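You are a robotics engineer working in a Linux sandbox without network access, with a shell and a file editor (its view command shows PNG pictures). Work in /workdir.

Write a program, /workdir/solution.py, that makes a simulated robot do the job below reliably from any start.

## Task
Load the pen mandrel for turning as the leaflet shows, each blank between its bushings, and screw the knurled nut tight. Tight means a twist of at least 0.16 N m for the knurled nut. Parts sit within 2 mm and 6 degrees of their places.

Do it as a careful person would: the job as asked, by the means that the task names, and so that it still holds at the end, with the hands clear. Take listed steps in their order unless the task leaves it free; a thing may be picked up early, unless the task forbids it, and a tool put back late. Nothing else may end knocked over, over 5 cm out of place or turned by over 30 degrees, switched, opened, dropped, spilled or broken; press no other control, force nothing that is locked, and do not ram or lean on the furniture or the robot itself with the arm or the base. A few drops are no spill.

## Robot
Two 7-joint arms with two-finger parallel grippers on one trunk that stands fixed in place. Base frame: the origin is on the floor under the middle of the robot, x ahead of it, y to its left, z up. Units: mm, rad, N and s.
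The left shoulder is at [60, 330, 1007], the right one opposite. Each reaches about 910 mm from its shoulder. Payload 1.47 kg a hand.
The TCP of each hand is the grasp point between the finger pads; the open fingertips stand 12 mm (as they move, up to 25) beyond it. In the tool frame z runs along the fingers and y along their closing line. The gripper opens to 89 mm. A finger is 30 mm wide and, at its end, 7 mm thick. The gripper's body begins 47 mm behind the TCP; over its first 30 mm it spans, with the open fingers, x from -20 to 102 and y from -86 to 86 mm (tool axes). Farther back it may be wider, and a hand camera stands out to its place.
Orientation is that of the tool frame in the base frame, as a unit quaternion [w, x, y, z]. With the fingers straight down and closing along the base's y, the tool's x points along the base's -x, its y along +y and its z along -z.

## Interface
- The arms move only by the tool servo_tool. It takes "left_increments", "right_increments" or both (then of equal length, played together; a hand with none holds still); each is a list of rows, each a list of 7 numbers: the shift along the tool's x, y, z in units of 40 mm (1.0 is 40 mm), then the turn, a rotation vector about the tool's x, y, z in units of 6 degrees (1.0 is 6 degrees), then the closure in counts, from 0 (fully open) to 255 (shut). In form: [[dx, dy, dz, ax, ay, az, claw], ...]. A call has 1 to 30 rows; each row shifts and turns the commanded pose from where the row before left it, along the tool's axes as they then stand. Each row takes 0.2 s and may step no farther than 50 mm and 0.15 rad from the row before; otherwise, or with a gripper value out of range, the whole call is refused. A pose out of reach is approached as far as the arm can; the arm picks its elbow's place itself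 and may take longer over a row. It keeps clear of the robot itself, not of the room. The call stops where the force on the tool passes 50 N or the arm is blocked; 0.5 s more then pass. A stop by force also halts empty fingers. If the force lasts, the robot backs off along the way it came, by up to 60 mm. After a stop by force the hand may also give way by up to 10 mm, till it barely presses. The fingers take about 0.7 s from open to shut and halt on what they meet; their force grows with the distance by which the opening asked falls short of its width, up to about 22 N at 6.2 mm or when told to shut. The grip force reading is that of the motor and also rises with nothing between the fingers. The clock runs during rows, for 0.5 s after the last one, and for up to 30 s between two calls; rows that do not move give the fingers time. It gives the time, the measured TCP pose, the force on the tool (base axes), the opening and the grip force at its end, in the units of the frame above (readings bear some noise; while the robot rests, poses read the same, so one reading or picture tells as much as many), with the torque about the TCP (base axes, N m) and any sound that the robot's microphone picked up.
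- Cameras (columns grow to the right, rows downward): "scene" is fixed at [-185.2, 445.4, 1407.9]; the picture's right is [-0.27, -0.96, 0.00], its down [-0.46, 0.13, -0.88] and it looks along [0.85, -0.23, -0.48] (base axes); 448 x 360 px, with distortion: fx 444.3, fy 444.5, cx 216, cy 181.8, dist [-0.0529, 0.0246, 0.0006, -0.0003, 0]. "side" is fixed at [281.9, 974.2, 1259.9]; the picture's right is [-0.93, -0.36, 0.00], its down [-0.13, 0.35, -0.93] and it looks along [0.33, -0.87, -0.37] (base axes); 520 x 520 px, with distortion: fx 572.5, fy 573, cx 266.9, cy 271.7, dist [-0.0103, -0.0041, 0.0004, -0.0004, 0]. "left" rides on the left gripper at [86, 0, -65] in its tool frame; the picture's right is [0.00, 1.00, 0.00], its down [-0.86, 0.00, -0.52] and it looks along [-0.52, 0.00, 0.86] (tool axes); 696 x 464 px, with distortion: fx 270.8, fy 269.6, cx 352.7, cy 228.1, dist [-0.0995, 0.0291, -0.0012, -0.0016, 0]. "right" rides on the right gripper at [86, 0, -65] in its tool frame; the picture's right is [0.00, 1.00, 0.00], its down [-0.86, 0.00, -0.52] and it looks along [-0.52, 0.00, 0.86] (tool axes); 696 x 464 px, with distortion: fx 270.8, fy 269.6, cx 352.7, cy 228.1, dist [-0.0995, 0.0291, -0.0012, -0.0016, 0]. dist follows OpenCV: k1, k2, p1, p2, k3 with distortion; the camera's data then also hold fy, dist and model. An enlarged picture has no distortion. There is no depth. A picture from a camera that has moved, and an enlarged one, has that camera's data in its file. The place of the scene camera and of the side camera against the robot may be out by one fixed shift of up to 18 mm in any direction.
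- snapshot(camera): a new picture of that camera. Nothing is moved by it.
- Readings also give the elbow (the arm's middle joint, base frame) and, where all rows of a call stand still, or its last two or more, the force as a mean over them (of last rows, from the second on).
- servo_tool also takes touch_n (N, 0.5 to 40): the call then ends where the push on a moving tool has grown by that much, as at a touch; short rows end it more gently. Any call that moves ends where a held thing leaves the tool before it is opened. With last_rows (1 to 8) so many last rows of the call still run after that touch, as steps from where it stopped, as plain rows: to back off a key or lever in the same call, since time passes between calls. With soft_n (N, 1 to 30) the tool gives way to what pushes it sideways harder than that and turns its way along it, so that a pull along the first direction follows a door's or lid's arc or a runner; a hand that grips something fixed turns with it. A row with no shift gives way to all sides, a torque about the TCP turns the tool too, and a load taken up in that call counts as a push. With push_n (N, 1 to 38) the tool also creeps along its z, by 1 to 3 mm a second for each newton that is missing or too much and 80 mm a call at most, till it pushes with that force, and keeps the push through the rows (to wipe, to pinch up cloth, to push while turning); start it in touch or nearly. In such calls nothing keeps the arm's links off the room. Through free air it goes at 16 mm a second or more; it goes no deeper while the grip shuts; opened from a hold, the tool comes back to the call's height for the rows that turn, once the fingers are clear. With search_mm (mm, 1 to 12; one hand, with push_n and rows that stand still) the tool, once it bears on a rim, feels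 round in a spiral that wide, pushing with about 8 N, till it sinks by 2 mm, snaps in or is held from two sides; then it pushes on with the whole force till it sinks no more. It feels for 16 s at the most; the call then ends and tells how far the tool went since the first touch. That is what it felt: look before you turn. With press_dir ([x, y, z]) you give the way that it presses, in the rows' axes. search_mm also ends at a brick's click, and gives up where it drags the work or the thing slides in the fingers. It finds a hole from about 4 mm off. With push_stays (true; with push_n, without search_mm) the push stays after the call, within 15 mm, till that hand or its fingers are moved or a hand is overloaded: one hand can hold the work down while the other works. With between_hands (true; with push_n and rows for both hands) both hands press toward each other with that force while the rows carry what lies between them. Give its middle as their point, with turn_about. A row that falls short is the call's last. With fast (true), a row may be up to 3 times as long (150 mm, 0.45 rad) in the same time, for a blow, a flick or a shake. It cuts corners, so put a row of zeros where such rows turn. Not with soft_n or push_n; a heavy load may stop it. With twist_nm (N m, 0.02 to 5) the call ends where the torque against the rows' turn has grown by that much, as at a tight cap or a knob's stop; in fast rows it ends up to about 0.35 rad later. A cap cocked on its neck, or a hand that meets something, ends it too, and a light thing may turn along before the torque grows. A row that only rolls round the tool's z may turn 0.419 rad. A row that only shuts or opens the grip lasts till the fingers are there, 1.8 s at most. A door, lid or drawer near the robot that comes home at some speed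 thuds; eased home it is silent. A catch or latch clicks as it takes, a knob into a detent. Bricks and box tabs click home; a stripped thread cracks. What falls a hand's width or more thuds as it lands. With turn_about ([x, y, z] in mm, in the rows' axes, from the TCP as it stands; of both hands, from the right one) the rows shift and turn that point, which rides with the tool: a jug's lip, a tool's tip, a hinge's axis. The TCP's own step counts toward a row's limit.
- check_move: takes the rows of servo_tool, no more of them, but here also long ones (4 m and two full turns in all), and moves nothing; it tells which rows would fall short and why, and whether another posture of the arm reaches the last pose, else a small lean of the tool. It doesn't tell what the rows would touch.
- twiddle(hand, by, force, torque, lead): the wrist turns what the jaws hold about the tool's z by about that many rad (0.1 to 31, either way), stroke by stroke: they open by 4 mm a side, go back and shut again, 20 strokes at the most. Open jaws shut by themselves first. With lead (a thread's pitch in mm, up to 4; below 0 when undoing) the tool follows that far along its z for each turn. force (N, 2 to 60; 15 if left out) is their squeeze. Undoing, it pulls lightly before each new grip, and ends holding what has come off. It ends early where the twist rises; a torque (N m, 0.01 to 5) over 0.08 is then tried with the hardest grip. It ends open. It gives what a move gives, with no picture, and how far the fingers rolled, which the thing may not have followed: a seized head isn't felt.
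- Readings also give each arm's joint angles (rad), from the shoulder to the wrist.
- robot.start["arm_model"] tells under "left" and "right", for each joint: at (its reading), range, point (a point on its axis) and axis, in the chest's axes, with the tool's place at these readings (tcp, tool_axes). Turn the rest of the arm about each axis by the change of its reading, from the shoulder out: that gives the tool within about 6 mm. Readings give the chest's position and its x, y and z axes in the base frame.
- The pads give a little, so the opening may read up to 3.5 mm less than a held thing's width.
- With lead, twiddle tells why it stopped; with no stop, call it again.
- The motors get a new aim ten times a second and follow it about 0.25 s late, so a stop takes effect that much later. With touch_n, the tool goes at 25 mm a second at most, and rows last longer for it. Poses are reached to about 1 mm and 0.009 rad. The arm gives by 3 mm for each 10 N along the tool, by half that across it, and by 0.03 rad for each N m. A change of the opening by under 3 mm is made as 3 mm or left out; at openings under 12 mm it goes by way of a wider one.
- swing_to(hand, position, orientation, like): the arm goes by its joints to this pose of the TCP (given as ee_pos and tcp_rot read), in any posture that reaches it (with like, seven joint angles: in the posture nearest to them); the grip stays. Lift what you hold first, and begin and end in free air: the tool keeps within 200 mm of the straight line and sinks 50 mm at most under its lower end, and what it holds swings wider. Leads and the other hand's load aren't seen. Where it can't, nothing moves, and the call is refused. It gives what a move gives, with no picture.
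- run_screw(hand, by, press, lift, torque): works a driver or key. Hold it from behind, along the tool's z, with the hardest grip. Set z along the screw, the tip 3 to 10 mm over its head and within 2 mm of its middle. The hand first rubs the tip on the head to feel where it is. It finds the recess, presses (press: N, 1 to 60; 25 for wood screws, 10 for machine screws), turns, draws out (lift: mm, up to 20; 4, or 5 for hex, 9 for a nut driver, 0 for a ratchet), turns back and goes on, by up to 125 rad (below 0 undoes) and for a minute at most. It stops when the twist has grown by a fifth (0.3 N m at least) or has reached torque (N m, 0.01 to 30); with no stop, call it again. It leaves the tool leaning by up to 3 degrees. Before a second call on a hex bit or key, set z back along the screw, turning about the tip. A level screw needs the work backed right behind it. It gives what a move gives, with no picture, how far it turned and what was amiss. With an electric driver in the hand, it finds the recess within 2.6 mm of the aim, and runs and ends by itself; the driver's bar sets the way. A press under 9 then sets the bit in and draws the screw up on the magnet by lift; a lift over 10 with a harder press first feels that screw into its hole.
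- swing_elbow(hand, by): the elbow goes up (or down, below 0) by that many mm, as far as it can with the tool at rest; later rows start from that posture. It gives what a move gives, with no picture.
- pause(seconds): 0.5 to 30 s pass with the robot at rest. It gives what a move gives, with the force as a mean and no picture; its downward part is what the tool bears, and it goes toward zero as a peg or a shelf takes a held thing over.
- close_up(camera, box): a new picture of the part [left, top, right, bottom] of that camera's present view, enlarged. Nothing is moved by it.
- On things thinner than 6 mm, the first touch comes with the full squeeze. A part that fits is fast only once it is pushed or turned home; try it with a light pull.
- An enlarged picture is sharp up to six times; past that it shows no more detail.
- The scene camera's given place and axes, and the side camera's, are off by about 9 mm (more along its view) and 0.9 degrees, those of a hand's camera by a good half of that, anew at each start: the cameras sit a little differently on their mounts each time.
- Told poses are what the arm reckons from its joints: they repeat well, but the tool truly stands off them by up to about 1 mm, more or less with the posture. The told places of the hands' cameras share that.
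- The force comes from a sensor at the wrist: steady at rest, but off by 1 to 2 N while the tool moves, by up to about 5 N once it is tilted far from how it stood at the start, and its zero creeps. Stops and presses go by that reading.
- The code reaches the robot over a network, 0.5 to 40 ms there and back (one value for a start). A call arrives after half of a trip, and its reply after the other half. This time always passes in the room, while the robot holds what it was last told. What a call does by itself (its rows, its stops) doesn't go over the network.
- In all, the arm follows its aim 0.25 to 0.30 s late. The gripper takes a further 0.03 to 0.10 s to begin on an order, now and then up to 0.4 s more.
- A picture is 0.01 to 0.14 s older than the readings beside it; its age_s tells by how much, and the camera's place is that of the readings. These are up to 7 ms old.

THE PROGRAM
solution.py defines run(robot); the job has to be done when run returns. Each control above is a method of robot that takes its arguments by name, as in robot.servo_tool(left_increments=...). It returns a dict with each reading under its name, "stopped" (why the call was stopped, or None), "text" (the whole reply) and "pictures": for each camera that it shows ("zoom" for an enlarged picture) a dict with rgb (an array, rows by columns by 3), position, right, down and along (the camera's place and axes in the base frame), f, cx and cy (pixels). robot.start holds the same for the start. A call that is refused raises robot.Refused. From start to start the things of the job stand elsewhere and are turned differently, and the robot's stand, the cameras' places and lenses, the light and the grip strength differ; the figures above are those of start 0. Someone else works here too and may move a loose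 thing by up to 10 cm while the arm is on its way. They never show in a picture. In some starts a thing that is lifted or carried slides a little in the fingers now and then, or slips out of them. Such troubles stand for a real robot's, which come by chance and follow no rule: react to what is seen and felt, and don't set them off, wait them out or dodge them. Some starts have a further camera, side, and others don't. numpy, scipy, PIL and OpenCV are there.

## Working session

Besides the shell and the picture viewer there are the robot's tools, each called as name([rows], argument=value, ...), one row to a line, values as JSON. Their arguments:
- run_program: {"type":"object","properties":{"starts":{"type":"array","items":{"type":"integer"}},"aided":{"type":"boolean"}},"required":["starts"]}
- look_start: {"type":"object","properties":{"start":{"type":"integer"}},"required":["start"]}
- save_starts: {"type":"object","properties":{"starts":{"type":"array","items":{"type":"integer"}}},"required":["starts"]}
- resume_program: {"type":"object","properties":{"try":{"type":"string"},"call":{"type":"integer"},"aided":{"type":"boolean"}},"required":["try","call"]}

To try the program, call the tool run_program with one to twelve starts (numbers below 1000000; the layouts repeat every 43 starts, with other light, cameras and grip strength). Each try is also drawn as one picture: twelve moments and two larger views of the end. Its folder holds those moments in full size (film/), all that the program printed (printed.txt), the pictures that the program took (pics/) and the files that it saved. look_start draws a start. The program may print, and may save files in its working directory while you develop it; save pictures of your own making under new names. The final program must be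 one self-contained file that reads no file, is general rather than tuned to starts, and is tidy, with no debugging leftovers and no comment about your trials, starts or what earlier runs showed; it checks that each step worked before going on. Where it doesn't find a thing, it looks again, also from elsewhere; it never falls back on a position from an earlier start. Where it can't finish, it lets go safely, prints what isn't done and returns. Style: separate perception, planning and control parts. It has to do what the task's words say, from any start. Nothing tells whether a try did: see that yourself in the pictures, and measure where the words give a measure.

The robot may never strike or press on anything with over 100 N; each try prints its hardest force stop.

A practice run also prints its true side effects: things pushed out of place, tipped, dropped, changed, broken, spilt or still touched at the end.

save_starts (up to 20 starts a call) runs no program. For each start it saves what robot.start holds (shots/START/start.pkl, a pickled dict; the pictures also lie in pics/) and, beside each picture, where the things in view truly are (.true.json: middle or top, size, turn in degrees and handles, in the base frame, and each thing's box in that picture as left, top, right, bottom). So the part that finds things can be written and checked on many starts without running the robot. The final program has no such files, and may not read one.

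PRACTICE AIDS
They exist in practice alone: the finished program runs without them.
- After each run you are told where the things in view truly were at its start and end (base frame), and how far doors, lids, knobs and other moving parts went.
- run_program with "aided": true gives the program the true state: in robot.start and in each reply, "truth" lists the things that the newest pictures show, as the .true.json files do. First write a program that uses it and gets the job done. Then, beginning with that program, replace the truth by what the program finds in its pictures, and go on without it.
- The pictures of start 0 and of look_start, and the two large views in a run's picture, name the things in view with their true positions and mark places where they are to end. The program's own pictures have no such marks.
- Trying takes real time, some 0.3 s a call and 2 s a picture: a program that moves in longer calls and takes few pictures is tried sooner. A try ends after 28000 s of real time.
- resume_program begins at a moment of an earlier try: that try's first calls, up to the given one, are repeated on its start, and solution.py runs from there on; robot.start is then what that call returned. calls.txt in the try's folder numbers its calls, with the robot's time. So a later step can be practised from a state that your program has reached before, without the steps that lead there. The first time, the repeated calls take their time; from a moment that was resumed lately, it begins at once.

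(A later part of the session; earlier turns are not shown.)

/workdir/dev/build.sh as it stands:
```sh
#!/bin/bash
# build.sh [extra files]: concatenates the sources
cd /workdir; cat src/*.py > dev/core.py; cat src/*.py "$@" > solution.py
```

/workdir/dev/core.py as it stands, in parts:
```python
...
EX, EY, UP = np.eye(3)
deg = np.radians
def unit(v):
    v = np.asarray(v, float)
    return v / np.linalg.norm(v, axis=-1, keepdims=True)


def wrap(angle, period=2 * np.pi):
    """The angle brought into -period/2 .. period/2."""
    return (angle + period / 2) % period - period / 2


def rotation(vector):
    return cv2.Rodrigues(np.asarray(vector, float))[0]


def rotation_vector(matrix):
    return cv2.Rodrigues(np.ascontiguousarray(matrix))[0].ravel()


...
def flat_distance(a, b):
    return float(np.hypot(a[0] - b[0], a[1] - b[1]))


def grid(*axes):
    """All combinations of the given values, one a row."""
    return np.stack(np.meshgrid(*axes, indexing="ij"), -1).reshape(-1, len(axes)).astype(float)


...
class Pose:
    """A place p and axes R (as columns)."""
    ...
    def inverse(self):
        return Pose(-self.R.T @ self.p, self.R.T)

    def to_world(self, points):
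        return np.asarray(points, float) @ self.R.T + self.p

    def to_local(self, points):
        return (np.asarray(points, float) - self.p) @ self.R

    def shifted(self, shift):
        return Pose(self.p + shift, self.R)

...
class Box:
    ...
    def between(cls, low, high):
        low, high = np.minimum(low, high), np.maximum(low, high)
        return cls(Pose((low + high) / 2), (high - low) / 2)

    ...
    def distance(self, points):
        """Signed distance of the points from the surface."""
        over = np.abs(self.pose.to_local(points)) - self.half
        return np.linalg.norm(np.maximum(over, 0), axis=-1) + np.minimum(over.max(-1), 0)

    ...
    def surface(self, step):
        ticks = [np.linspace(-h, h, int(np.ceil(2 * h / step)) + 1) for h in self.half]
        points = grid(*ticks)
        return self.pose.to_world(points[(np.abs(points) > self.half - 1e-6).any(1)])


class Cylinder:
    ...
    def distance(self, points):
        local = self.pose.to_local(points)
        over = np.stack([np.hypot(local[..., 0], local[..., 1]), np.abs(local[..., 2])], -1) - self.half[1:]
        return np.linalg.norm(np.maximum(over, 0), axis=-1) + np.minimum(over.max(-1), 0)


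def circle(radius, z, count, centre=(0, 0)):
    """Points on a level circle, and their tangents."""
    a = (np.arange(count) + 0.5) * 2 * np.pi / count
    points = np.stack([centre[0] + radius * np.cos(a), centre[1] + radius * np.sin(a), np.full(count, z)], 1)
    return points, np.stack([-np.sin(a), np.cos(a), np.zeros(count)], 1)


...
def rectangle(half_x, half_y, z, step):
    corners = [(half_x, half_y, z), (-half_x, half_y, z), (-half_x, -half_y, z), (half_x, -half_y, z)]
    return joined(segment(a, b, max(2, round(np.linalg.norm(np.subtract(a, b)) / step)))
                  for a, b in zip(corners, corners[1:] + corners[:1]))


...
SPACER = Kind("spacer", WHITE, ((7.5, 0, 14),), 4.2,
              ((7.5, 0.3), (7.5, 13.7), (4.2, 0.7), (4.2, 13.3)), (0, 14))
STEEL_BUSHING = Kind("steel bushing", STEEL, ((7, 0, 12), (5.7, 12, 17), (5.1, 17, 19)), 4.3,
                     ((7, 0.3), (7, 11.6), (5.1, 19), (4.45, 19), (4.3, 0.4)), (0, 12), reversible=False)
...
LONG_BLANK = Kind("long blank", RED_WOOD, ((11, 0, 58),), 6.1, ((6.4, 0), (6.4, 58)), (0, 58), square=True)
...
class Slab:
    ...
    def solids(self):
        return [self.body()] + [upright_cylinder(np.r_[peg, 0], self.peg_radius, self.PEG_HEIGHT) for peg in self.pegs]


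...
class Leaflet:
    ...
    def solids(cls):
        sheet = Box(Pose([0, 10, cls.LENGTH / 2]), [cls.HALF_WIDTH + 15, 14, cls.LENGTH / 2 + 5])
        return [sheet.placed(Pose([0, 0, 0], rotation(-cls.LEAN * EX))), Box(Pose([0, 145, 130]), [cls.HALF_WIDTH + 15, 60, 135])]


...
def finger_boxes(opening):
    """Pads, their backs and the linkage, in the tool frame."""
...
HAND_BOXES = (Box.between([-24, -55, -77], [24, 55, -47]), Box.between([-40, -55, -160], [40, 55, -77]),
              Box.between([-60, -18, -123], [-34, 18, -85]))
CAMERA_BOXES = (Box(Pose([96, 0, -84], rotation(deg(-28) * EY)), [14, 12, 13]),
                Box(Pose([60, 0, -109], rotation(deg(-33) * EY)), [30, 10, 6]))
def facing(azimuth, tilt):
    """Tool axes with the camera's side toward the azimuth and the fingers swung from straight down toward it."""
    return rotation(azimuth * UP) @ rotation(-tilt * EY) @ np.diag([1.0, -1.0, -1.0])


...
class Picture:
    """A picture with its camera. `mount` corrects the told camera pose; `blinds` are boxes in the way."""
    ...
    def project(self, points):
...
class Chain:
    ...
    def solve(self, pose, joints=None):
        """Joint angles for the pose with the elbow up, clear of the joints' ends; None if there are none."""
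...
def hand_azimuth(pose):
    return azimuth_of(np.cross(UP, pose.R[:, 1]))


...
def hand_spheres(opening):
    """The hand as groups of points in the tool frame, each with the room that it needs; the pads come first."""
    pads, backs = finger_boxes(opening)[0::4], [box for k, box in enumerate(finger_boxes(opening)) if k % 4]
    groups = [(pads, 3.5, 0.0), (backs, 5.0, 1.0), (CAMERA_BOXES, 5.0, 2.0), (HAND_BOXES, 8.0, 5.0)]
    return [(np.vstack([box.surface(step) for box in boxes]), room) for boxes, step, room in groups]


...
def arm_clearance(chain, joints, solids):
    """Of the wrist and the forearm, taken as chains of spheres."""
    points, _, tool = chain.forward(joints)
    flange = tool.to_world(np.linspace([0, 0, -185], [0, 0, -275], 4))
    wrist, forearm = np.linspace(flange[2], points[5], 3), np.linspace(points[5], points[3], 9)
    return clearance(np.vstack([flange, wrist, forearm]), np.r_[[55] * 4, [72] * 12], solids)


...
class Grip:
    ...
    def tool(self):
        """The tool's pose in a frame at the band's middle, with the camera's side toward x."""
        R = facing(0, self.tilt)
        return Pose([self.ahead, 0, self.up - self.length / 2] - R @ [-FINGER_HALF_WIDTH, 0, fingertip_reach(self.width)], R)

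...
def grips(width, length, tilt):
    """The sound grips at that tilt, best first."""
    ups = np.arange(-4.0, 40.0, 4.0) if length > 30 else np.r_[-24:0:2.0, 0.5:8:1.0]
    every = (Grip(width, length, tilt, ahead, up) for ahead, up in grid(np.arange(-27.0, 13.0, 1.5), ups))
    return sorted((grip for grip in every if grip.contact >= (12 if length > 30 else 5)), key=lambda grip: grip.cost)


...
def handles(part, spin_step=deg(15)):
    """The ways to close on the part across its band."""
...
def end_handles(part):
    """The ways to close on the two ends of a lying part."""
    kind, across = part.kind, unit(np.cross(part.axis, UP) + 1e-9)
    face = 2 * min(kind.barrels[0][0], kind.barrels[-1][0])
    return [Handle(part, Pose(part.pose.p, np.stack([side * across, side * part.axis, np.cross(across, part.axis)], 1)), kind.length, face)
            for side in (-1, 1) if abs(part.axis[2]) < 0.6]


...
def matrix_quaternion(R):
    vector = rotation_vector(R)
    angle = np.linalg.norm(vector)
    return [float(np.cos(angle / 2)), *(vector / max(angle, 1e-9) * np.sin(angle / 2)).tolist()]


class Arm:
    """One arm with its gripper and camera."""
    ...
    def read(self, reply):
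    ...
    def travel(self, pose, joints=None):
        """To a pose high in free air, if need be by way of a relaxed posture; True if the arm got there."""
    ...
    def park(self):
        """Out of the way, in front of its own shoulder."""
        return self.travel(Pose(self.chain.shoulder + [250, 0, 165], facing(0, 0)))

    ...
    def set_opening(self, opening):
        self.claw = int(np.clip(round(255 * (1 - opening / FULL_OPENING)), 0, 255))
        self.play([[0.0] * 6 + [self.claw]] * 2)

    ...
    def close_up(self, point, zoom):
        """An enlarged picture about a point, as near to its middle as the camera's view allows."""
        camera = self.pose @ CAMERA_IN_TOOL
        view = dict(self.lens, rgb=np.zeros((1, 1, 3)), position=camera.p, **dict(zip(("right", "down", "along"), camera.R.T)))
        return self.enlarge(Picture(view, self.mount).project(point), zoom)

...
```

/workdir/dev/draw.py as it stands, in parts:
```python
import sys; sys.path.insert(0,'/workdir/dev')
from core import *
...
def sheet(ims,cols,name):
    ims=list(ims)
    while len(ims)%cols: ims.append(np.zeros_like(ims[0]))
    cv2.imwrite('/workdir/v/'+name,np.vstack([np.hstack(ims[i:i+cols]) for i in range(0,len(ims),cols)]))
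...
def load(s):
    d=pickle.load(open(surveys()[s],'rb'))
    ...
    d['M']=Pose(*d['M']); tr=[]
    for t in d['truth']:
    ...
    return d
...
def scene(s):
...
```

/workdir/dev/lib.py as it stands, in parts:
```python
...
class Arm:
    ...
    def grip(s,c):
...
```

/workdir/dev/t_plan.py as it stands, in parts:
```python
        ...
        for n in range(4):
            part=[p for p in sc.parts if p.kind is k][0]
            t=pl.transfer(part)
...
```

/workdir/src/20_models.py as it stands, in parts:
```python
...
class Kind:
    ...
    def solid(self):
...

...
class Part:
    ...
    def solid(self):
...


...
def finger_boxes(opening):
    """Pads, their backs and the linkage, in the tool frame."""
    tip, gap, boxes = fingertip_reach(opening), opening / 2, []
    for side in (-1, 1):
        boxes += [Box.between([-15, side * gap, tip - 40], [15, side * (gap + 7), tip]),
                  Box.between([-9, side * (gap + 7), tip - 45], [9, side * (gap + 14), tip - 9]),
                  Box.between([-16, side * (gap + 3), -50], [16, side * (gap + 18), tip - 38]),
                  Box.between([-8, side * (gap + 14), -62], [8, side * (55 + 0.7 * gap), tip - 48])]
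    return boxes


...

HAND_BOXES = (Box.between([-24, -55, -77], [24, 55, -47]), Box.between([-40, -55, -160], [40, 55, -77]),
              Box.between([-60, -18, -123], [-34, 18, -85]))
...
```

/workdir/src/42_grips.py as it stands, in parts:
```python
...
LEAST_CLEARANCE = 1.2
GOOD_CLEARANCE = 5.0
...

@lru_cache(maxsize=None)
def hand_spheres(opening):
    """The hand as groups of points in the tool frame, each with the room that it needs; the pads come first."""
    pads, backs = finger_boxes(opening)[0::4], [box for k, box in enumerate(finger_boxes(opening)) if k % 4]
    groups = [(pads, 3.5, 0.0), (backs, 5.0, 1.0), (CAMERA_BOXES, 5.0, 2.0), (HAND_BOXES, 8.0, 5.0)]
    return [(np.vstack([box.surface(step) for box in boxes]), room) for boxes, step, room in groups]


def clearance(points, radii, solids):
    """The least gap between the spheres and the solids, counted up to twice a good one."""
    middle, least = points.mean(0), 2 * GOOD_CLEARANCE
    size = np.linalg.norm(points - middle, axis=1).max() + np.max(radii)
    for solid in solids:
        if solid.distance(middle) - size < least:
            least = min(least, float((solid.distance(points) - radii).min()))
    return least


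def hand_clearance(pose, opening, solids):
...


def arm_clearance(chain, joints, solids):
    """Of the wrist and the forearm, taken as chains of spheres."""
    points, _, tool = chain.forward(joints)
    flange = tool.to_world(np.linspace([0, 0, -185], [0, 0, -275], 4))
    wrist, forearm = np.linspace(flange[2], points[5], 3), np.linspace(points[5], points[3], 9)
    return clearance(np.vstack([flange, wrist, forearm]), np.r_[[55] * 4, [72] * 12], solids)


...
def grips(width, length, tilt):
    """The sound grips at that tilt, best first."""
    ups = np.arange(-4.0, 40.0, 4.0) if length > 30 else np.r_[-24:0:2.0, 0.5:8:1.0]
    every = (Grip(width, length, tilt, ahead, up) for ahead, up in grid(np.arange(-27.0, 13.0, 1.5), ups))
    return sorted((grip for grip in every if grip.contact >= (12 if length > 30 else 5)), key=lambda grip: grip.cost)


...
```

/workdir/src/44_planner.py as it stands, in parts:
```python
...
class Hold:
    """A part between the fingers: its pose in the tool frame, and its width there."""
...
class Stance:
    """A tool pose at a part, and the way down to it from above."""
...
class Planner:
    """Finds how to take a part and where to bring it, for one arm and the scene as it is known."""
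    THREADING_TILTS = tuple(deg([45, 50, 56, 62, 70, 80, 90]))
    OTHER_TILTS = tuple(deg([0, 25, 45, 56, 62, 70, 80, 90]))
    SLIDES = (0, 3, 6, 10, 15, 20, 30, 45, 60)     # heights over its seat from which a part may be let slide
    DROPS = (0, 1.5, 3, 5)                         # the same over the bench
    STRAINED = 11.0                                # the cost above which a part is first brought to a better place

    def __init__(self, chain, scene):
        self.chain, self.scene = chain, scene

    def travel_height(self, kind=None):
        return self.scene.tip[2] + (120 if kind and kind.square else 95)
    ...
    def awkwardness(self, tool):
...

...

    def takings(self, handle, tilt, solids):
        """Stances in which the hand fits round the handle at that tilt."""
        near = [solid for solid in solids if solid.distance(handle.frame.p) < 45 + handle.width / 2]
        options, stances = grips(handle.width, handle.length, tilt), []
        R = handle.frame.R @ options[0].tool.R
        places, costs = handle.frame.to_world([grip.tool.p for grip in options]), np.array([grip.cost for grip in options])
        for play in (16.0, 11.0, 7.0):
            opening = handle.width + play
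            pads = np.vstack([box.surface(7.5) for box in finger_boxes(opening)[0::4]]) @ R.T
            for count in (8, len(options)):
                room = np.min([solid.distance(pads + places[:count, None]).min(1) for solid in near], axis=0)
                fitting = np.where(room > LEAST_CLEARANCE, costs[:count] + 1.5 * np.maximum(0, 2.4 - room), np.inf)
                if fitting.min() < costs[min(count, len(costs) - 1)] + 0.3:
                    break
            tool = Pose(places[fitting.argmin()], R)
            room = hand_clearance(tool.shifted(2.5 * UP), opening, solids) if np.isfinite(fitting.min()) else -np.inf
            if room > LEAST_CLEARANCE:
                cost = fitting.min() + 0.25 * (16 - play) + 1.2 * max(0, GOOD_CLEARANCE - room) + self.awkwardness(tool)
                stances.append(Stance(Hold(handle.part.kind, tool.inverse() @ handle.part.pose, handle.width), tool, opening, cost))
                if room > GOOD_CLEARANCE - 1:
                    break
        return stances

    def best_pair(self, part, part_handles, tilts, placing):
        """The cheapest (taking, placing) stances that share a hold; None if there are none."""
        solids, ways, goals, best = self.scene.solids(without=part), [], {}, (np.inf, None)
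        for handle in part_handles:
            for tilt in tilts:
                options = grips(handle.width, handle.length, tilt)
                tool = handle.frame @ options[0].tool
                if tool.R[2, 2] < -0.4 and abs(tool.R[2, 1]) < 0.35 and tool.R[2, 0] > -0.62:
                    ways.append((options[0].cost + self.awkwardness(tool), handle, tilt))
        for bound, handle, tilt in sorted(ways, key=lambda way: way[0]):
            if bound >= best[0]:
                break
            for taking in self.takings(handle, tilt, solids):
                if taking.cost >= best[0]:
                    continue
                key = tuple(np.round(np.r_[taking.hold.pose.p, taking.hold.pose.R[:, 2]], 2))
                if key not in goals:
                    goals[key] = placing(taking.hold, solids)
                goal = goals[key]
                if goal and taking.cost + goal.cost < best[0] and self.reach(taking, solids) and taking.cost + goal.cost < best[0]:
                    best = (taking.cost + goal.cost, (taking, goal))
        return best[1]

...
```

```bash
cd /workdir && sed -i 's/OTHER_TILTS = tuple(deg(\[0, 25, 45, 56, 62, 70, 80, 90\]))/OTHER_TILTS = tuple(deg([0, 25, 45, 56, 62, 70, 80, 90, 105, 120, 135]))/; s/abs(tool.R\[2, 1\]) < 0.35/abs(tool.R[2, 1]) < 0.5/' src/44_planner.py && bash dev/build.sh && python dev/t_plan.py
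```

```text
87 1.1/0 1.1/0 1.5/0 0.4/0 1.6/0 1.4/0 0.2/0 0.9/0 11s
89 2.1/0 2.0/0 2.2/0 1.0/0 0.6/0 0.2/0 0.6/0 0.5/0 9s
    100 spacer tilt 45 az -81 c 8.7 w 15+7 -> rod tilt 45 az 2 c 0.0 drop 0
100 1.3/0 2.3/0 1.0/0 0.9/0 0.7/0 0.3/0 8.7/0 0.5/0 10s
101 4.2/45 1.8/0 0.5/0 0.2/0 0.6/0 0.2/0 0.7/0 0.3/0 6s
104 3.1/0 2.3/0 0.5/0 0.2/0 1.0/0 4.2/3 0.7/0 0.5/0 19s
    108 spacer tilt 25 az 30 c 0.3 w 15+16 -> bench lean 0 tilt 25 az -7 c 0.1 drop 0
108 0.7/0 2.0/0 1.9/0 0.5/0 1.1/0 0.2/0 0.1/0 0.4/0 11s
109 4.3/45 1.7/0 7.3/0 0.8/0 0.5/0 0.3/0 0.6/0 0.5/0 12s
    129 long blank NONE
129 1.2/0 3.9/30 NONE 0.4/0 0.5/0 0.7/0 0.2/0 0.7/0 16s
    90 knurled nut tilt 25 az -5 c 0.3 w 26+16 -> bench lean 0 tilt 25 az 12 c 0.1 drop 0
90 1.0/0 1.6/3 1.3/0 0.3/0 0.7/0 0.2/0 0.5/0 0.5/0 7s
    91 steel bushing tilt 0 az 2 c 0.8 w 14+16 -> bench lean 0 tilt -0 az 14 c 0.1 drop 0
    91 spacer NONE
91 7.4/45 1.7/0 1.0/0 0.4/0 1.0/0 0.2/0 NONE 0.3/0 33s
    92 long blank tilt 0 az 32 c 1.0 w 22+16 -> bench lean 0 tilt 0 az -7 c 0.1 drop 0
    92 knurled nut tilt 25 az -2 c 0.3 w 26+16 -> bench lean 0 tilt 25 az -7 c 0.1 drop 0
92 0.9/0 1.5/0 1.1/0 0.6/0 1.5/0 0.2/0 0.5/0 0.5/0 6s
94 2.7/0 2.4/0 0.9/0 0.4/0 0.8/0 0.2/0 3.9/0 0.4/0 13s
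    97 long blank NONE
97 0.9/0 2.8/0 NONE 0.5/0 0.8/0 0.4/0 4.0/0 0.4/0 15s
98 0.9/0 1.9/0 0.6/0 1.0/0 1.1/0 0.3/0 0.4/0 0.5/0 7s
    106 knurled nut tilt 25 az -4 c 0.3 w 26+16 -> bench lean 0 tilt 25 az -4 c 0.0 drop 0
106 0.3/0 0.9/0 1.3/0 0.4/0 0.9/0 0.3/0 0.2/0 0.4/0 5s
107 1.4/0 2.6/0 2.1/0 0.6/0 1.2/0 0.8/0 0.8/0 0.4/0 12s
113 1.3/0 2.6/0 5.4/0 0.4/0 1.2/0 0.2/0 0.0/0 0.4/0 9s
117 1.0/0 3.0/0 1.2/0 0.9/0 0.8/0 0.7/3 0.7/0 0.5/0 10s
    122 spacer NONE
122 4.7/45 3.2/0 1.5/0 0.8/0 0.5/0 0.3/0 NONE 0.5/0 14s
123 4.1/45 1.4/0 1.8/0 0.8/0 1.4/0 0.2/0 1.0/0 0.4/0 8s
    124 long blank NONE
    124 knurled nut tilt 25 az -2 c 0.2 w 26+16 -> bench lean 0 tilt 25 az -11 c 0.1 drop 0
124 0.6/0 2.5/0 NONE 0.5/0 2.0/0 0.2/0 0.3/0 0.4/0 11s
    125 long blank tilt -0 az -78 c 1.1 w 22+16 -> bench lean 0 tilt -0 az 7 c 0.1 drop 0
125 4.7/45 2.2/0 1.3/0 1.1/0 1.0/0 0.2/0 0.6/0 0.4/0 12s
    126 knurled nut tilt 25 az -13 c 0.4 w 26+16 -> bench lean 0 tilt 25 az -3 c 0.0 drop 0
126 0.7/0 1.5/0 1.6/0 0.4/0 0.9/0 0.2/0 0.1/0 0.4/0 11s
    127 spacer NONE
127 0.9/0 1.1/0 2.0/0 0.7/0 0.8/0 0.3/0 NONE 0.5/0 32s
128 1.4/0 2.8/3 1.7/0 0.8/0 1.6/0 0.3/0 0.6/0 0.6/0 12s
130 1.1/0 1.1/0 1.5/0 0.4/0 1.6/0 1.3/0 0.2/0 0.9/0 11s
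```

```bash
cd /workdir && cat >> dev/draw.py <<'E'
def topview(pl,centre,half=130,size=330,extra=()):
    sc=pl.scene; M=sc.mandrel; c=M.to_local(centre)[:2]; k=size/2/half; im=np.full((size,size,3),255,np.uint8)
    def px(p): l=M.to_local(p)[...,:2]-c; return np.stack([size/2+k*l[...,0],size/2-k*l[...,1]],-1)
    for so,col in [(s,(0,0,0)) for s in sc.solids()[1:]]+[(s,(0,0,255)) for s in extra]:
        if so.half.max()>1000: continue
        pts=so.pose.to_world(grid(*[[-h,h] for h in so.half])) if isinstance(so,Box) else so.pose.to_world(np.vstack([circle(so.half[0],z,16)[0] for z in(-so.half[2],so.half[2])]))
        cv2.polylines(im,[cv2.convexHull(px(pts).astype(np.int32))],True,col,1)
    d=unit((pl.chain.shoulder-centre)*[1,1,0]); cv2.line(im,tuple(px(centre+d*60).astype(int)),tuple(px(centre+d*130).astype(int)),(0,160,0),1)
    return im
E
cat > /tmp/a.py <<'E'
import sys; sys.path.insert(0,'/workdir/dev')
from draw import *
ims=[]
for s,k,n in ((129,LONG_BLANK,0),(97,LONG_BLANK,0),(124,LONG_BLANK,0),(91,SPACER,1),(122,SPACER,1),(127,SPACER,1),(100,SPACER,1),(125,LONG_BLANK,0),(91,STEEL_BUSHING,0),(108,SPACER,0)):
    pl=scene(s); p=[p for p in pl.scene.parts if p.kind is k][n]
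    print(s,k.name,pl.scene.mandrel.to_local(p.pose.p),np.degrees(p.lean).round(),flat_distance(p.pose.p,pl.chain.shoulder).__round__())
    im=topview(pl,p.pose.p,110); cv2.putText(im,str(s),(3,14),0,.5,(0,0,0)); ims.append(im)
sheet(ims,5,'a.png')
E
python /tmp/a.py
```

```text
129 long blank [75.19 22.23  4.32] 61.0 674
97 long blank [107.71 -30.19  -6.24] 90.0 668
124 long blank [28.65 62.94 -6.66] 90.0 693
91 spacer [ 42.26  66.16 -11.11] 0.0 680
122 spacer [-0.12 72.01 -7.37] 15.0 656
127 spacer [ -1.22  54.79 -11.51] 0.0 696
100 spacer [-41.8   63.06 -11.01] 0.0 621
125 long blank [ 115.09 -115.64   26.53] 0.0 630
91 steel bushing [-221.35  -57.11    5.96] 0.0 417
108 spacer [ 80.44  79.82 -11.32] 0.0 710
```

View /workdir/v/a.png

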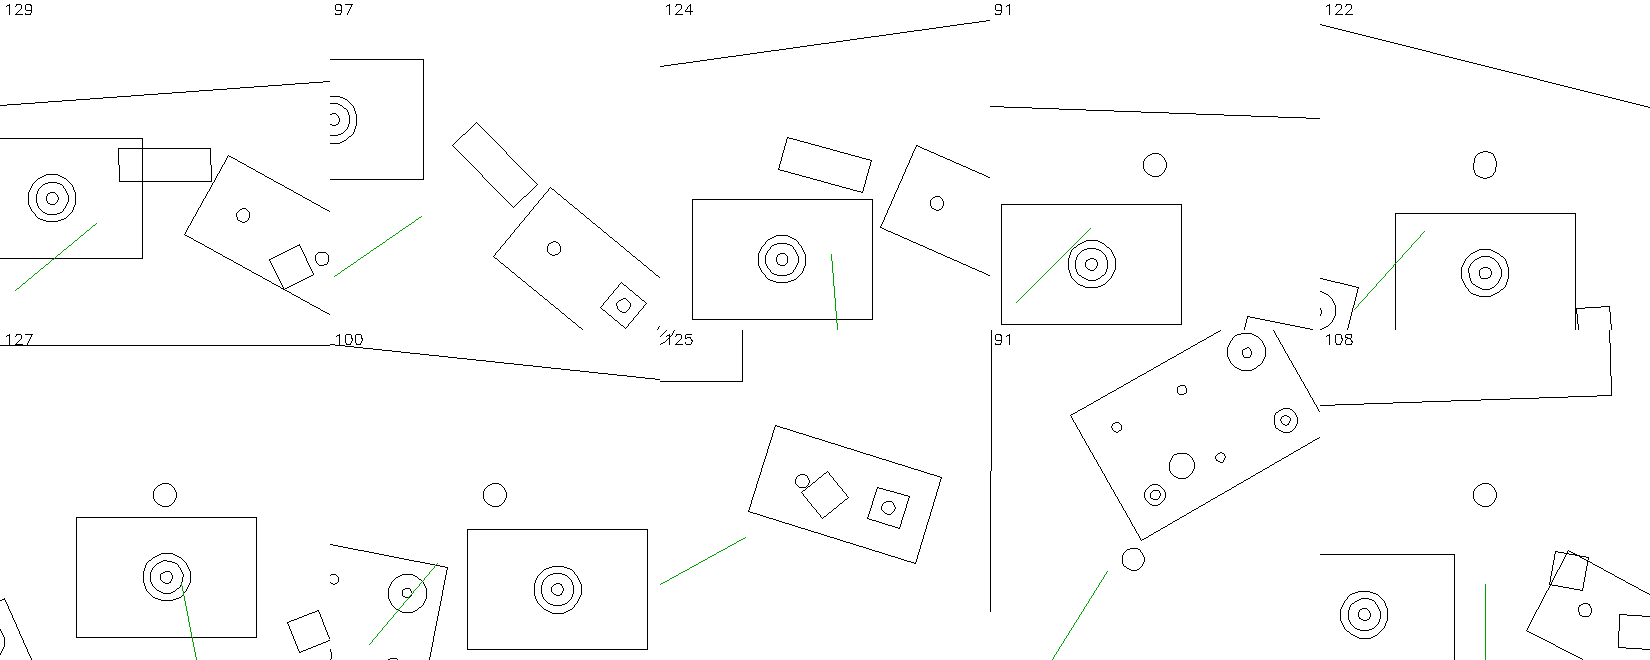

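```bash
cd /workdir && cat > dev/e10.py <<'E'
import pickle
def run(robot):
    L,Rr=Arm(robot,'left'),Arm(robot,'right')
    D=[]
    print(Rr.travel(Pose([330,-250,1150],facing(deg(90),deg(60)))))
    for az,op in ((-90,30),(0,30),(90,30),(-90,65)):
        print(L.travel(Pose([330,60,1130],facing(deg(az),0))))
        L.set_opening(op)
        for dz,zoom in ((15,4),(-90,1.6)):
            Rr.read(robot.pause(seconds=0.5))
            pic=Rr.close_up(L.pose.to_world([0,0,dz-15]),zoom)
            D.append((pic.shot,L.pose.p,L.pose.R,L.opening))
    pickle.dump(D,open('hand.pkl','wb'))
E
python - <<'E'
import re
p='/workdir/dev/e10.py'; s=open(p).read()
s=s.replace("Pose([330,-250,1150],facing(deg(90),deg(60)))","Pose([330,-160,1030],facing(deg(90),deg(110)))")
s=s.replace("    print(Rr.travel(Pose([330,-160,1030],facing(deg(90),deg(110)))))","    print(L.park()); T=Pose([330,-130,1060],facing(deg(90),deg(110))); print(Rr.chain.solve(T)); print(Rr.robot.swing_to(hand='right',position=T.p.tolist(),orientation=matrix_quaternion(T.R))['stopped'])")
s=s.replace("[330,60,1130]","[330,130,1130]")
open(p,'w').write(s)
E
bash dev/build.sh dev/e10.py
```

```text
(no output)
```

run_program(starts=[0])

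```text
start 0: the program ran to its end; ended at 31 s after 26 calls; force stops 0; side effects: none; picture: runs/018_start0/film.png
truly, at the start (base frame, mm): spacer middle [503.0, 310.0, 737.0], turned 5.0 degrees; steel bushing middle [477.0, 468.0, 754.0], turned 27.0 degrees; long pen blank middle [732.0, 272.0, 753.0], turned 45.0 degrees; brass bushing middle [496.0, 441.0, 758.0], turned -68.0 degrees; short pen blank middle [744.0, 165.0, 769.0], turned -108.0 degrees; black bushing middle [523.0, 396.0, 754.0], turned -45.0 degrees; spacer middle [473.0, 363.0, 737.0], turned -66.0 degrees; knurled nut middle [559.0, 433.0, 752.0], turned -45.0 degrees
truly, at the end (base frame, mm): spacer middle [503.0, 310.0, 737.0], turned 5.0 degrees; steel bushing middle [477.0, 468.0, 754.0], turned 27.0 degrees; long pen blank middle [732.0, 272.0, 753.0], turned 45.0 degrees; brass bushing middle [496.0, 441.0, 758.0], turned -68.0 degrees; short pen blank middle [744.0, 165.0, 769.0], turned -108.0 degrees; black bushing middle [523.0, 396.0, 754.0], turned -45.0 degrees; spacer middle [473.0, 363.0, 737.0], turned -66.0 degrees; knurled nut middle [559.0, 433.0, 752.0], turned -45.0 degrees
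True
[-0.22402316 -0.14230551 -0.00630689  2.79940361  1.53701671  1.98423007
 -2.62324999]
None
True
True
True
True
```

```bash
cd /workdir && cat > /tmp/a.py <<'E'
import sys; sys.path.insert(0,'/workdir/dev')
from draw import *
D=pickle.load(open('/workdir/runs/018_start0/hand.pkl','rb')); ims=[]
for i,(shot,p,R,o) in enumerate(D):
    pic=Picture(shot); T=Pose(p,R); im=np.ascontiguousarray(pic.rgb[...,::-1]); im=(255*(im/255.)**0.6).astype(np.uint8)
    for b in finger_boxes(o)[:4]+list(HAND_BOXES)+list(CAMERA_BOXES):
        c=pic.project(T.to_world(b.pose.to_world(grid(*[[-h,h] for h in b.half]))))
        cv2.polylines(im,[cv2.convexHull(c.astype(np.int32))],True,(0,255,0),1)
    ims.append(cv2.resize(im,(557,368),interpolation=cv2.INTER_AREA))
sheet([ims[i] for i in (0,2,6,1,3,5)],3,'a.png')
E
python /tmp/a.py
```

```text
(no output)
```

View /workdir/v/a.png

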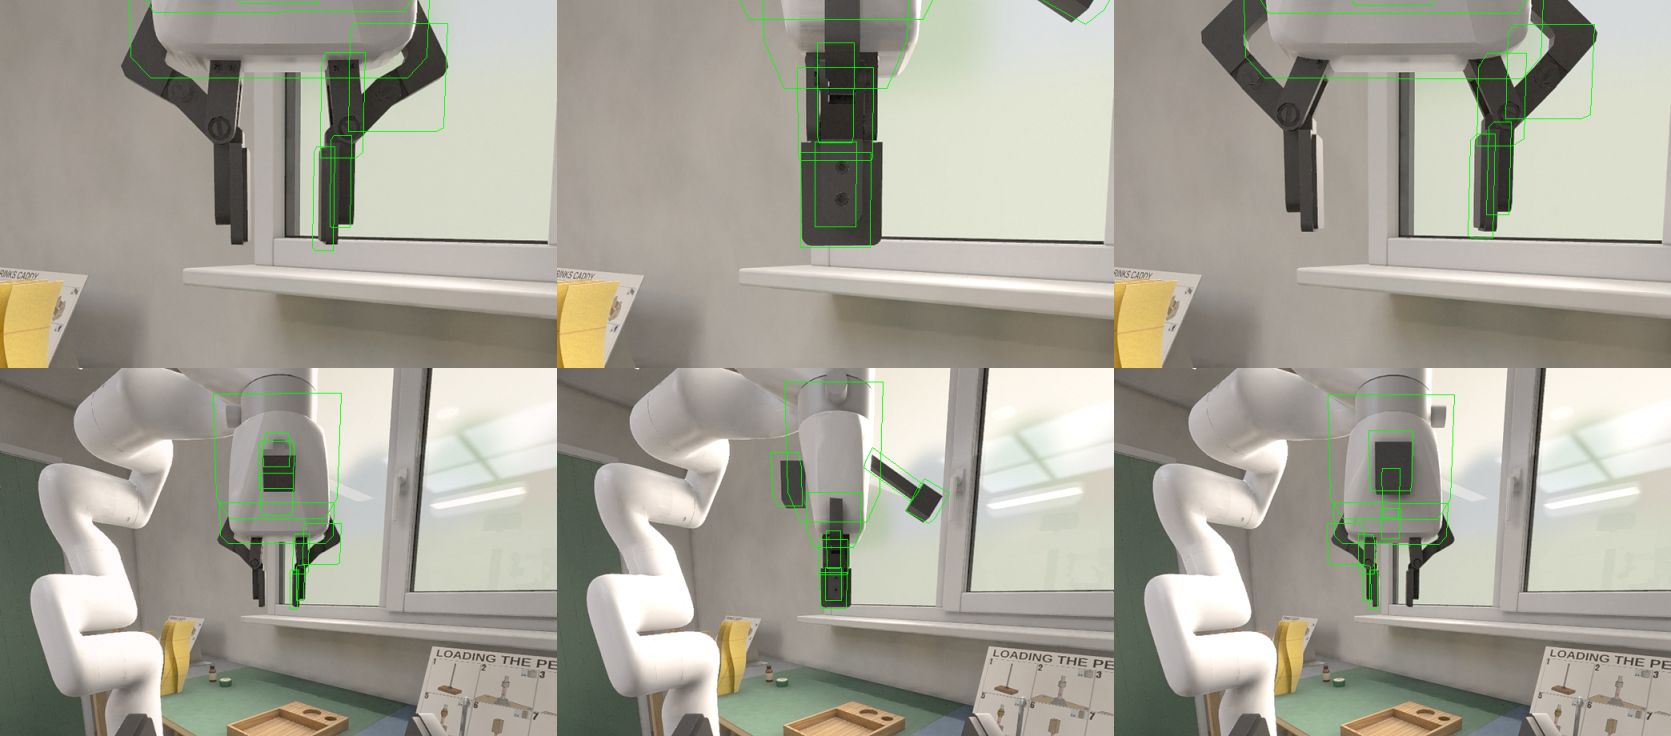

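```bash
cd /workdir && python - <<'E'
p='/workdir/src/20_models.py'; s=open(p).read()
s=s.replace('''        boxes += [Box.between([-15, side * gap''','''        knuckle, elbow = np.array([0, side * (gap + 11), tip - 49]), np.array([0, side * (51 + 0.75 * gap), tip - 76 - 0.3 * gap])
        link = Pose((knuckle + elbow) / 2, rotation(np.arctan2(*(elbow - knuckle)[:0:-1]) * EX))
        boxes += [Box.between([-15, side * gap''')
s=s.replace("Box.between([-9, side * (gap + 7), tip - 45], [9, side * (gap + 14), tip - 9]),","Box.between([-8.5, side * (gap + 7), tip - 45], [8.5, side * (gap + 13.5), tip - 8]),")
s=s.replace("Box.between([-8, side * (gap + 14), -62], [8, side * (55 + 0.7 * gap), tip - 48])]","Box(link, [8, np.linalg.norm(elbow - knuckle) / 2 + 3, 8])]")
a=s.index("HAND_BOXES = ("); b=s.index("CAMERA_BOXES")
s=s[:a]+'''def body_points():
    """Points on the gripper's tapering body, in the tool frame."""
    rings = [Box.between([-18, -48, -48], [18, 48, -47]).surface(8.0), Box.between([-59, -17, -122], [-34, 17, -86]).surface(7.0)]
    for z in np.arange(-52.0, -170.0, -8.0):
        half_x, half_y, corner = (np.interp(-z, [50, 85, 160], sizes) for sizes in ([22, 28, 38], [54, 54, 41], [10, 16, 34]))
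        around = circle(1.0, 0, 40)[0]
        flat = rectangle(half_x - corner, half_y - corner, 0, 7.0)[0]
        rings.append(np.sign(around) * [half_x - corner, half_y - corner, 0] + corner * around + z * UP)
        rings.append(flat + corner * np.sign(flat) * (np.abs(flat) > np.array([half_x, half_y, corner + 1]) - corner - 1e-6) + z * UP)
    return np.vstack(rings)


'''+s[b:]
open(p,'w').write(s)
p='/workdir/src/42_grips.py'; s=open(p).read()
s=s.replace('''(CAMERA_BOXES, 5.0, 2.0), (HAND_BOXES, 8.0, 5.0)]
    return [(np.vstack([box.surface(step) for box in boxes]), room) for boxes, step, room in groups]''','''(CAMERA_BOXES, 5.0, 2.0)]
    return [(np.vstack([box.surface(step) for box in boxes]), room) for boxes, step, room in groups] + [(body_points(), 3.5)]''')
s=s.replace("(backs, 5.0, 1.0)","(backs, 5.0, 0.5)")
s=s.replace("grid(np.arange(-27.0, 13.0, 1.5), ups)","grid(np.arange(-28.5, 13.0, 1.5), ups)")
s=s.replace("np.r_[-24:0:2.0, 0.5:8:1.0]","np.r_[-24:0:2.0, 0.5:8:1.0, 9:20:2.0]")
open(p,'w').write(s)
p='/workdir/src/44_planner.py'; s=open(p).read()
s=s.replace("tuple(deg([0, 25, 45, 56,","tuple(deg([-25, -12, 0, 12, 25, 35, 45, 56,")
open(p,'w').write(s)
p='/workdir/dev/t_plan.py'; s=open(p).read()
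s=s.replace("part=[p for p in sc.parts if p.kind is k][0]","part=min([p for p in sc.parts if p.kind is k],key=lambda p:flat_distance(p.pose.p,sc.mandrel.p))")
open(p,'w').write(s)
E
cat > /tmp/a.py <<'E'
import sys; sys.path.insert(0,'/workdir/dev')
from draw import *
D=pickle.load(open('/workdir/runs/018_start0/hand.pkl','rb')); ims=[]
for i,(shot,p,R,o) in enumerate(D):
    pic=Picture(shot); T=Pose(p,R); im=np.ascontiguousarray(pic.rgb[...,::-1]); im=(255*(im/255.)**0.6).astype(np.uint8)
    for b in finger_boxes(o)[:4]:
        c=pic.project(T.to_world(b.pose.to_world(grid(*[[-h,h] for h in b.half]))))
        cv2.polylines(im,[cv2.convexHull(c.astype(np.int32))],True,(0,255,0),1)
    for x,y in pic.project(T.to_world(body_points())): cv2.circle(im,(int(x),int(y)),0,(0,0,255),-1)
    ims.append(im[:330,200:560])
sheet([ims[i] for i in (1,3,7,0)],4,'a.png')
E
bash dev/build.sh; python /tmp/a.py; python dev/t_plan.py 129 97 124 91 122 127 100 108 101 109 125
```

```text
    129 long blank NONE
129 1.1/0 3.9/30 NONE 0.4/0 0.5/0 0.7/0 0.7/0 0.7/0 22s
    97 long blank tilt 12 az 9 c 1.6 w 58+16 -> bench lean 90 tilt 0 az 7 c 0.1 drop 0
97 7.3/45 2.8/0 4.3/0 0.5/0 0.8/0 0.4/0 0.1/0 0.4/0 14s
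    124 long blank NONE
    124 knurled nut tilt 12 az -2 c 0.1 w 26+16 -> bench lean 0 tilt 12 az -11 c 0.1 drop 0
124 0.5/0 2.1/0 NONE 0.5/0 2.0/0 0.2/0 0.5/0 0.4/0 12s
    91 spacer NONE
    91 steel bushing tilt 12 az -13 c 0.7 w 14+16 -> bench lean 0 tilt 12 az 13 c 0.1 drop 0
91 NONE 1.3/0 1.0/0 0.4/0 1.0/0 0.2/0 3.8/0 0.3/0 47s
    122 spacer NONE
122 NONE 1.8/0 1.5/0 0.8/0 0.5/0 0.3/0 0.8/0 0.5/0 13s
    127 spacer NONE
127 NONE 1.1/0 1.6/0 0.7/0 0.8/0 0.3/0 0.2/0 0.5/0 49s
    100 spacer tilt 12 az 10 c 0.1 w 15+16 -> bench lean 0 tilt 12 az -14 c 0.1 drop 0
100 0.3/0 2.3/0 2.2/0 0.9/0 0.7/0 0.3/0 0.8/0 0.5/0 13s
    108 spacer tilt 12 az 0 c 0.0 w 15+16 -> bench lean 0 tilt 12 az -7 c 0.1 drop 0
108 0.5/0 2.0/0 1.8/0 0.5/0 1.1/0 0.2/0 0.5/0 0.4/0 12s
101 0.8/0 1.8/0 0.5/0 0.2/0 0.6/0 0.2/0 0.6/0 0.3/0 6s
109 0.6/0 1.7/0 3.2/0 0.8/0 0.5/0 0.3/0 0.7/0 0.5/0 13s
    125 long blank tilt 12 az 101 c 1.1 w 22+16 -> bench lean 0 tilt 12 az 7 c 0.1 drop 0
125 4.3/45 2.2/0 1.3/0 1.1/0 0.9/0 0.2/0 0.8/0 0.4/0 12s
```

View /workdir/v/a.png

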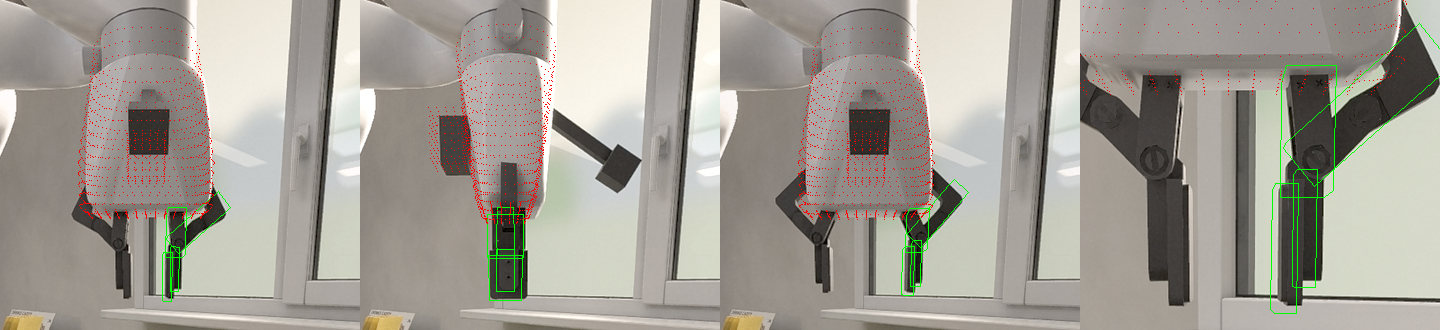

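```bash
cd /workdir && cat > dev/why.py <<'E'
import sys; sys.path.insert(0,'/workdir/dev')
from draw import *
def why(pl,part,hs,tilts,top=8):
    sc=pl.scene; solids=sc.solids(without=part); R=[]
    for h in hs:
        for tilt in tilts:
            o=grips(h.width,h.length,tilt); tool=h.frame@o[0].tool
            if not(tool.R[2,2]<-.4 and abs(tool.R[2,1])<.5 and tool.R[2,0]>-.62): continue
            best=None
            for g in o[::max(1,len(o)//25)]:
                T=(h.frame@g.tool)
                c=[(min((float((s.distance((T.shifted(UP*(2.5 if i else 0))).to_world(p))-r).min()),j) for j,s in enumerate(solids)),i) for i,(p,r) in enumerate(hand_spheres(round(h.width+7)))]
                m=min(c)
                if best is None or m>best[0]: best=(m,g,T)
            (gap,j),i=best[0]; T=best[2]; q=pl.chain.solve(T)
            R.append((round(gap,1),['pad','back','cam','body'][i],solids[j].half.round().tolist(),f'w{h.width} tilt {np.degrees(np.arctan2(T.R[2,0],-T.R[2,2])):.0f} az {np.degrees(wrap(hand_azimuth(T)-sc.mandrel.yaw-np.pi/2)):.0f} ahead {best[1].ahead} up {best[1].up} c {best[1].cost:.1f}','arm',None if q is None else round(arm_clearance(pl.chain,q,solids),1)))
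    for r in sorted(R,reverse=True)[:top]: print('  ',*r)
if __name__=='__main__':
  for s,k,i in ((129,LONG_BLANK,2),(124,LONG_BLANK,2),(91,SPACER,0),(122,SPACER,0),(127,SPACER,0)):
    pl=scene(s); sc=pl.scene; sc.loaded=i
    part=min([p for p in sc.parts if p.kind is k],key=lambda p:flat_distance(p.pose.p,sc.mandrel.p))
    if k is SPACER: part.pose=Pose(np.r_[part.pose.p[:2],sc.bench+7])
    print(s,k.name); why(pl,part,handles(part,deg(30))+end_handles(part),deg([-25,-12,0,25,45,62,90,105,120,135]),6)
E
python dev/why.py
```

```text
129 long blank
   10.1 back [225.0, 14.0, 146.0] w22 tilt 44 az 90 ahead 4.5 up 24.0 c 5.7 arm None
   8.5 pad [60.0, 40.0, 9.0] w22 tilt -29 az -90 ahead 3.0 up 16.0 c 0.1 arm None
   8.4 pad [60.0, 40.0, 9.0] w22 tilt 29 az 90 ahead 3.0 up 28.0 c 1.3 arm None
   8.3 pad [60.0, 40.0, 9.0] w22 tilt -14 az -90 ahead 7.5 up 0.0 c 1.8 arm 10.0
   5.8 pad [58.0, 30.0, 8.0] w22 tilt 1 az -90 ahead 7.5 up 24.0 c 4.2 arm 10.0
   5.5 cam [4.0, 4.0, 97.0] w22 tilt 1 az 90 ahead 0.0 up 36.0 c 2.0 arm 6.6
124 long blank
   5.0 pad [60.0, 40.0, 9.0] w58 tilt 0 az -15 ahead -9.0 up 7.5 c 1.3 arm 0.1
   5.0 cam [4.0, 4.0, 97.0] w58 tilt 25 az 165 ahead -13.5 up 9.0 c 3.3 arm None
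   1.4 back [60.0, 40.0, 9.0] w22 tilt 30 az -105 ahead 9.0 up 0.0 c 5.8 arm None
   1.2 back [60.0, 40.0, 9.0] w22 tilt 45 az -105 ahead 7.5 up 8.0 c 5.8 arm None
   0.5 back [60.0, 40.0, 9.0] w22 tilt 15 az 75 ahead 4.5 up 28.0 c 6.1 arm 10.0
   0.5 back [60.0, 40.0, 9.0] w22 tilt -28 az 75 ahead -7.5 up 24.0 c 5.8 arm None
91 spacer
   9.0 pad [1500.0, 1500.0, 100.0] w15.0 tilt 0 az -165 ahead -21.0 up 9.0 c 4.9 arm -0.2
   6.9 back [225.0, 14.0, 146.0] w15.0 tilt 0 az -135 ahead -22.5 up 7.5 c 3.7 arm -1.2
   5.9 cam [4.0, 4.0, 97.0] w15.0 tilt 0 az 165 ahead -15.0 up 9.0 c 4.2 arm -1.3
   5.6 back [4.0, 4.0, 97.0] w15.0 tilt 25 az 45 ahead -1.5 up 7.5 c 3.7 arm 10.0
   4.3 pad [60.0, 40.0, 9.0] w15.0 tilt -25 az -135 ahead -21.0 up 17.0 c 4.9 arm 10.0
   3.8 pad [60.0, 40.0, 9.0] w15.0 tilt 45 az 45 ahead 0.0 up 5.5 c 1.9 arm 10.0
122 spacer
   9.0 pad [1500.0, 1500.0, 100.0] w15.0 tilt 0 az 135 ahead -21.0 up 9.0 c 4.9 arm None
   9.0 pad [1500.0, 1500.0, 100.0] w15.0 tilt 0 az -135 ahead -21.0 up 9.0 c 4.9 arm 10.0
   8.3 back [60.0, 40.0, 9.0] w15.0 tilt 0 az 45 ahead -15.0 up 9.0 c 4.2 arm 10.0
   7.5 pad [1500.0, 1500.0, 100.0] w15.0 tilt 25 az 105 ahead -1.5 up 7.5 c 3.7 arm None
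   7.5 pad [1500.0, 1500.0, 100.0] w15.0 tilt 25 az -105 ahead -1.5 up 7.5 c 3.7 arm 10.0
   7.5 pad [1500.0, 1500.0, 100.0] w15.0 tilt 0 az 105 ahead -22.5 up 7.5 c 3.7 arm 8.6
127 spacer
   1.9 pad [60.0, 40.0, 9.0] w15.0 tilt 0 az -150 ahead -25.5 up 6.5 c 3.2 arm None
   1.8 pad [60.0, 40.0, 9.0] w15.0 tilt 0 az 150 ahead -25.5 up 6.5 c 3.2 arm -3.1
   1.8 pad [60.0, 40.0, 9.0] w15.0 tilt 0 az -30 ahead -4.5 up 4.5 c 1.3 arm -5.1
   1.6 body [4.0, 4.0, 97.0] w15.0 tilt 0 az 30 ahead -4.5 up 4.5 c 1.3 arm -6.5
   0.6 pad [60.0, 40.0, 9.0] w15.0 tilt -12 az 30 ahead -6.0 up 9.0 c 4.1 arm None
   0.5 pad [60.0, 40.0, 9.0] w15.0 tilt -12 az -30 ahead -6.0 up 9.0 c 4.1 arm None
```

```bash
cd /workdir && python - <<'E'
p='/workdir/src/44_planner.py'; s=open(p).read()
a=s.index("    def takings(self"); b=s.index("    def best_pair")
s=s[:a]+'''    def takings(self, handle, tilt, solids):
        """Stances in which the hand fits round the handle at that tilt."""
        near = [solid for solid in solids if solid.distance(handle.frame.p) < 45 + handle.width / 2]
        options, stances = grips(handle.width, handle.length, tilt), []
        R = handle.frame.R @ options[0].tool.R
        places, costs = handle.frame.to_world([grip.tool.p for grip in options]), np.array([grip.cost for grip in options])
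        for play in self.PLAYS:
            opening = handle.width + play
            fingers = finger_points(opening) @ R.T
            for count in (8, len(options)):
                gaps = [solid.distance(fingers + places[:count, None]).min(1) for solid in near]
                room = np.min(gaps, axis=0)
                fitting = np.where(room > LEAST_CLEARANCE, costs[:count] + 1.5 * np.maximum(0, 2.4 - room), np.inf)
                if fitting.min() < costs[min(count, len(costs) - 1)] + 0.3:
                    break
            for _ in range(3):
                best = fitting.argmin()
                if np.isinf(fitting[best]):
                    break
                tool = Pose(places[best], R)
                room = hand_clearance(tool.shifted(2.5 * UP), opening, solids)
                if room > LEAST_CLEARANCE:
                    cost = fitting[best] + 0.25 * (16 - play) + 1.2 * max(0, GOOD_CLEARANCE - room) + self.awkwardness(tool) + self.ill_repute(tool)
                    stances.append(Stance(Hold(handle.part.kind, tool.inverse() @ handle.part.pose, handle.width), tool, opening, cost))
                    if room > GOOD_CLEARANCE - 1:
                        return stances
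                    break
                fitting[np.linalg.norm(places[:count] - places[best], axis=1) < 6] = np.inf
        return stances

    def ill_repute(self, tool):
        """The cost of being much like a tool pose in which taking a part has failed."""
        return sum(6.0 for other in self.failures
                   if np.linalg.norm(other.p - tool.p) < 30 and np.linalg.norm(rotation_vector(other.R.T @ tool.R)) < deg(25))

'''+s[b:]
s=s.replace('''    SLIDES = (''','''    PLAYS = (16.0, 11.0, 7.0, 5.0)                 # how much wider than a part the fingers may open to take it
    SLIDES = (''')
s=s.replace("self.chain, self.scene = chain, scene\n","self.chain, self.scene, self.failures = chain, scene, []\n")
open(p,'w').write(s)
p='/workdir/src/42_grips.py'; s=open(p).read()
s=s.replace('''def clearance(points''','''@lru_cache(maxsize=None)
def finger_points(opening):
    """A few points on the pads and the plates behind them."""
    boxes = finger_boxes(opening)
    return np.vstack([box.surface(7.5) for box in boxes[0::4] + boxes[1::4]])


def clearance(points''')
s=s.replace("np.r_[[55] * 4, [72] * 12]","np.r_[44, 44, 50, 55, [70] * 12]")
open(p,'w').write(s)
p='/workdir/src/20_models.py'; s=open(p).read()
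s=s.replace("Box.between([-59, -17, -122], [-34, 17, -86]).surface(7.0)]","Box.between([-59, -17, -122], [-34, 17, -86]).surface(7.0),\n             Box.between([-14, 38, -195], [14, 55, -160]).surface(8.0)]")
open(p,'w').write(s)
E
bash dev/build.sh; python dev/t_plan.py 129 97 124 91 122 127
```

```text
129 1.1/0 3.9/30 5.6/0 0.4/0 0.5/0 0.7/0 0.7/0 0.7/0 27s
    97 long blank tilt 12 az 9 c 1.6 w 58+16 -> bench lean 90 tilt 0 az 7 c 0.1 drop 0
97 7.3/45 2.8/0 4.3/0 0.5/0 0.8/0 0.4/0 0.1/0 0.4/0 26s
    124 long blank NONE
    124 knurled nut tilt 12 az -2 c 0.1 w 26+16 -> bench lean 0 tilt 12 az -11 c 0.1 drop 0
124 0.3/0 2.1/0 NONE 0.5/0 2.0/0 0.2/0 0.2/0 0.4/0 19s
    91 spacer NONE
    91 steel bushing tilt 12 az -13 c 0.7 w 14+16 -> bench lean 0 tilt 12 az 13 c 0.1 drop 0
91 NONE 0.9/0 1.0/0 0.4/0 1.0/0 0.2/0 3.8/0 0.3/0 90s
    122 spacer NONE
122 NONE 1.8/0 1.5/0 0.8/0 0.5/0 0.3/0 0.8/0 0.5/0 21s
    127 spacer NONE
127 NONE 1.1/0 1.6/0 0.7/0 0.8/0 0.3/0 0.2/0 0.5/0 100s
```

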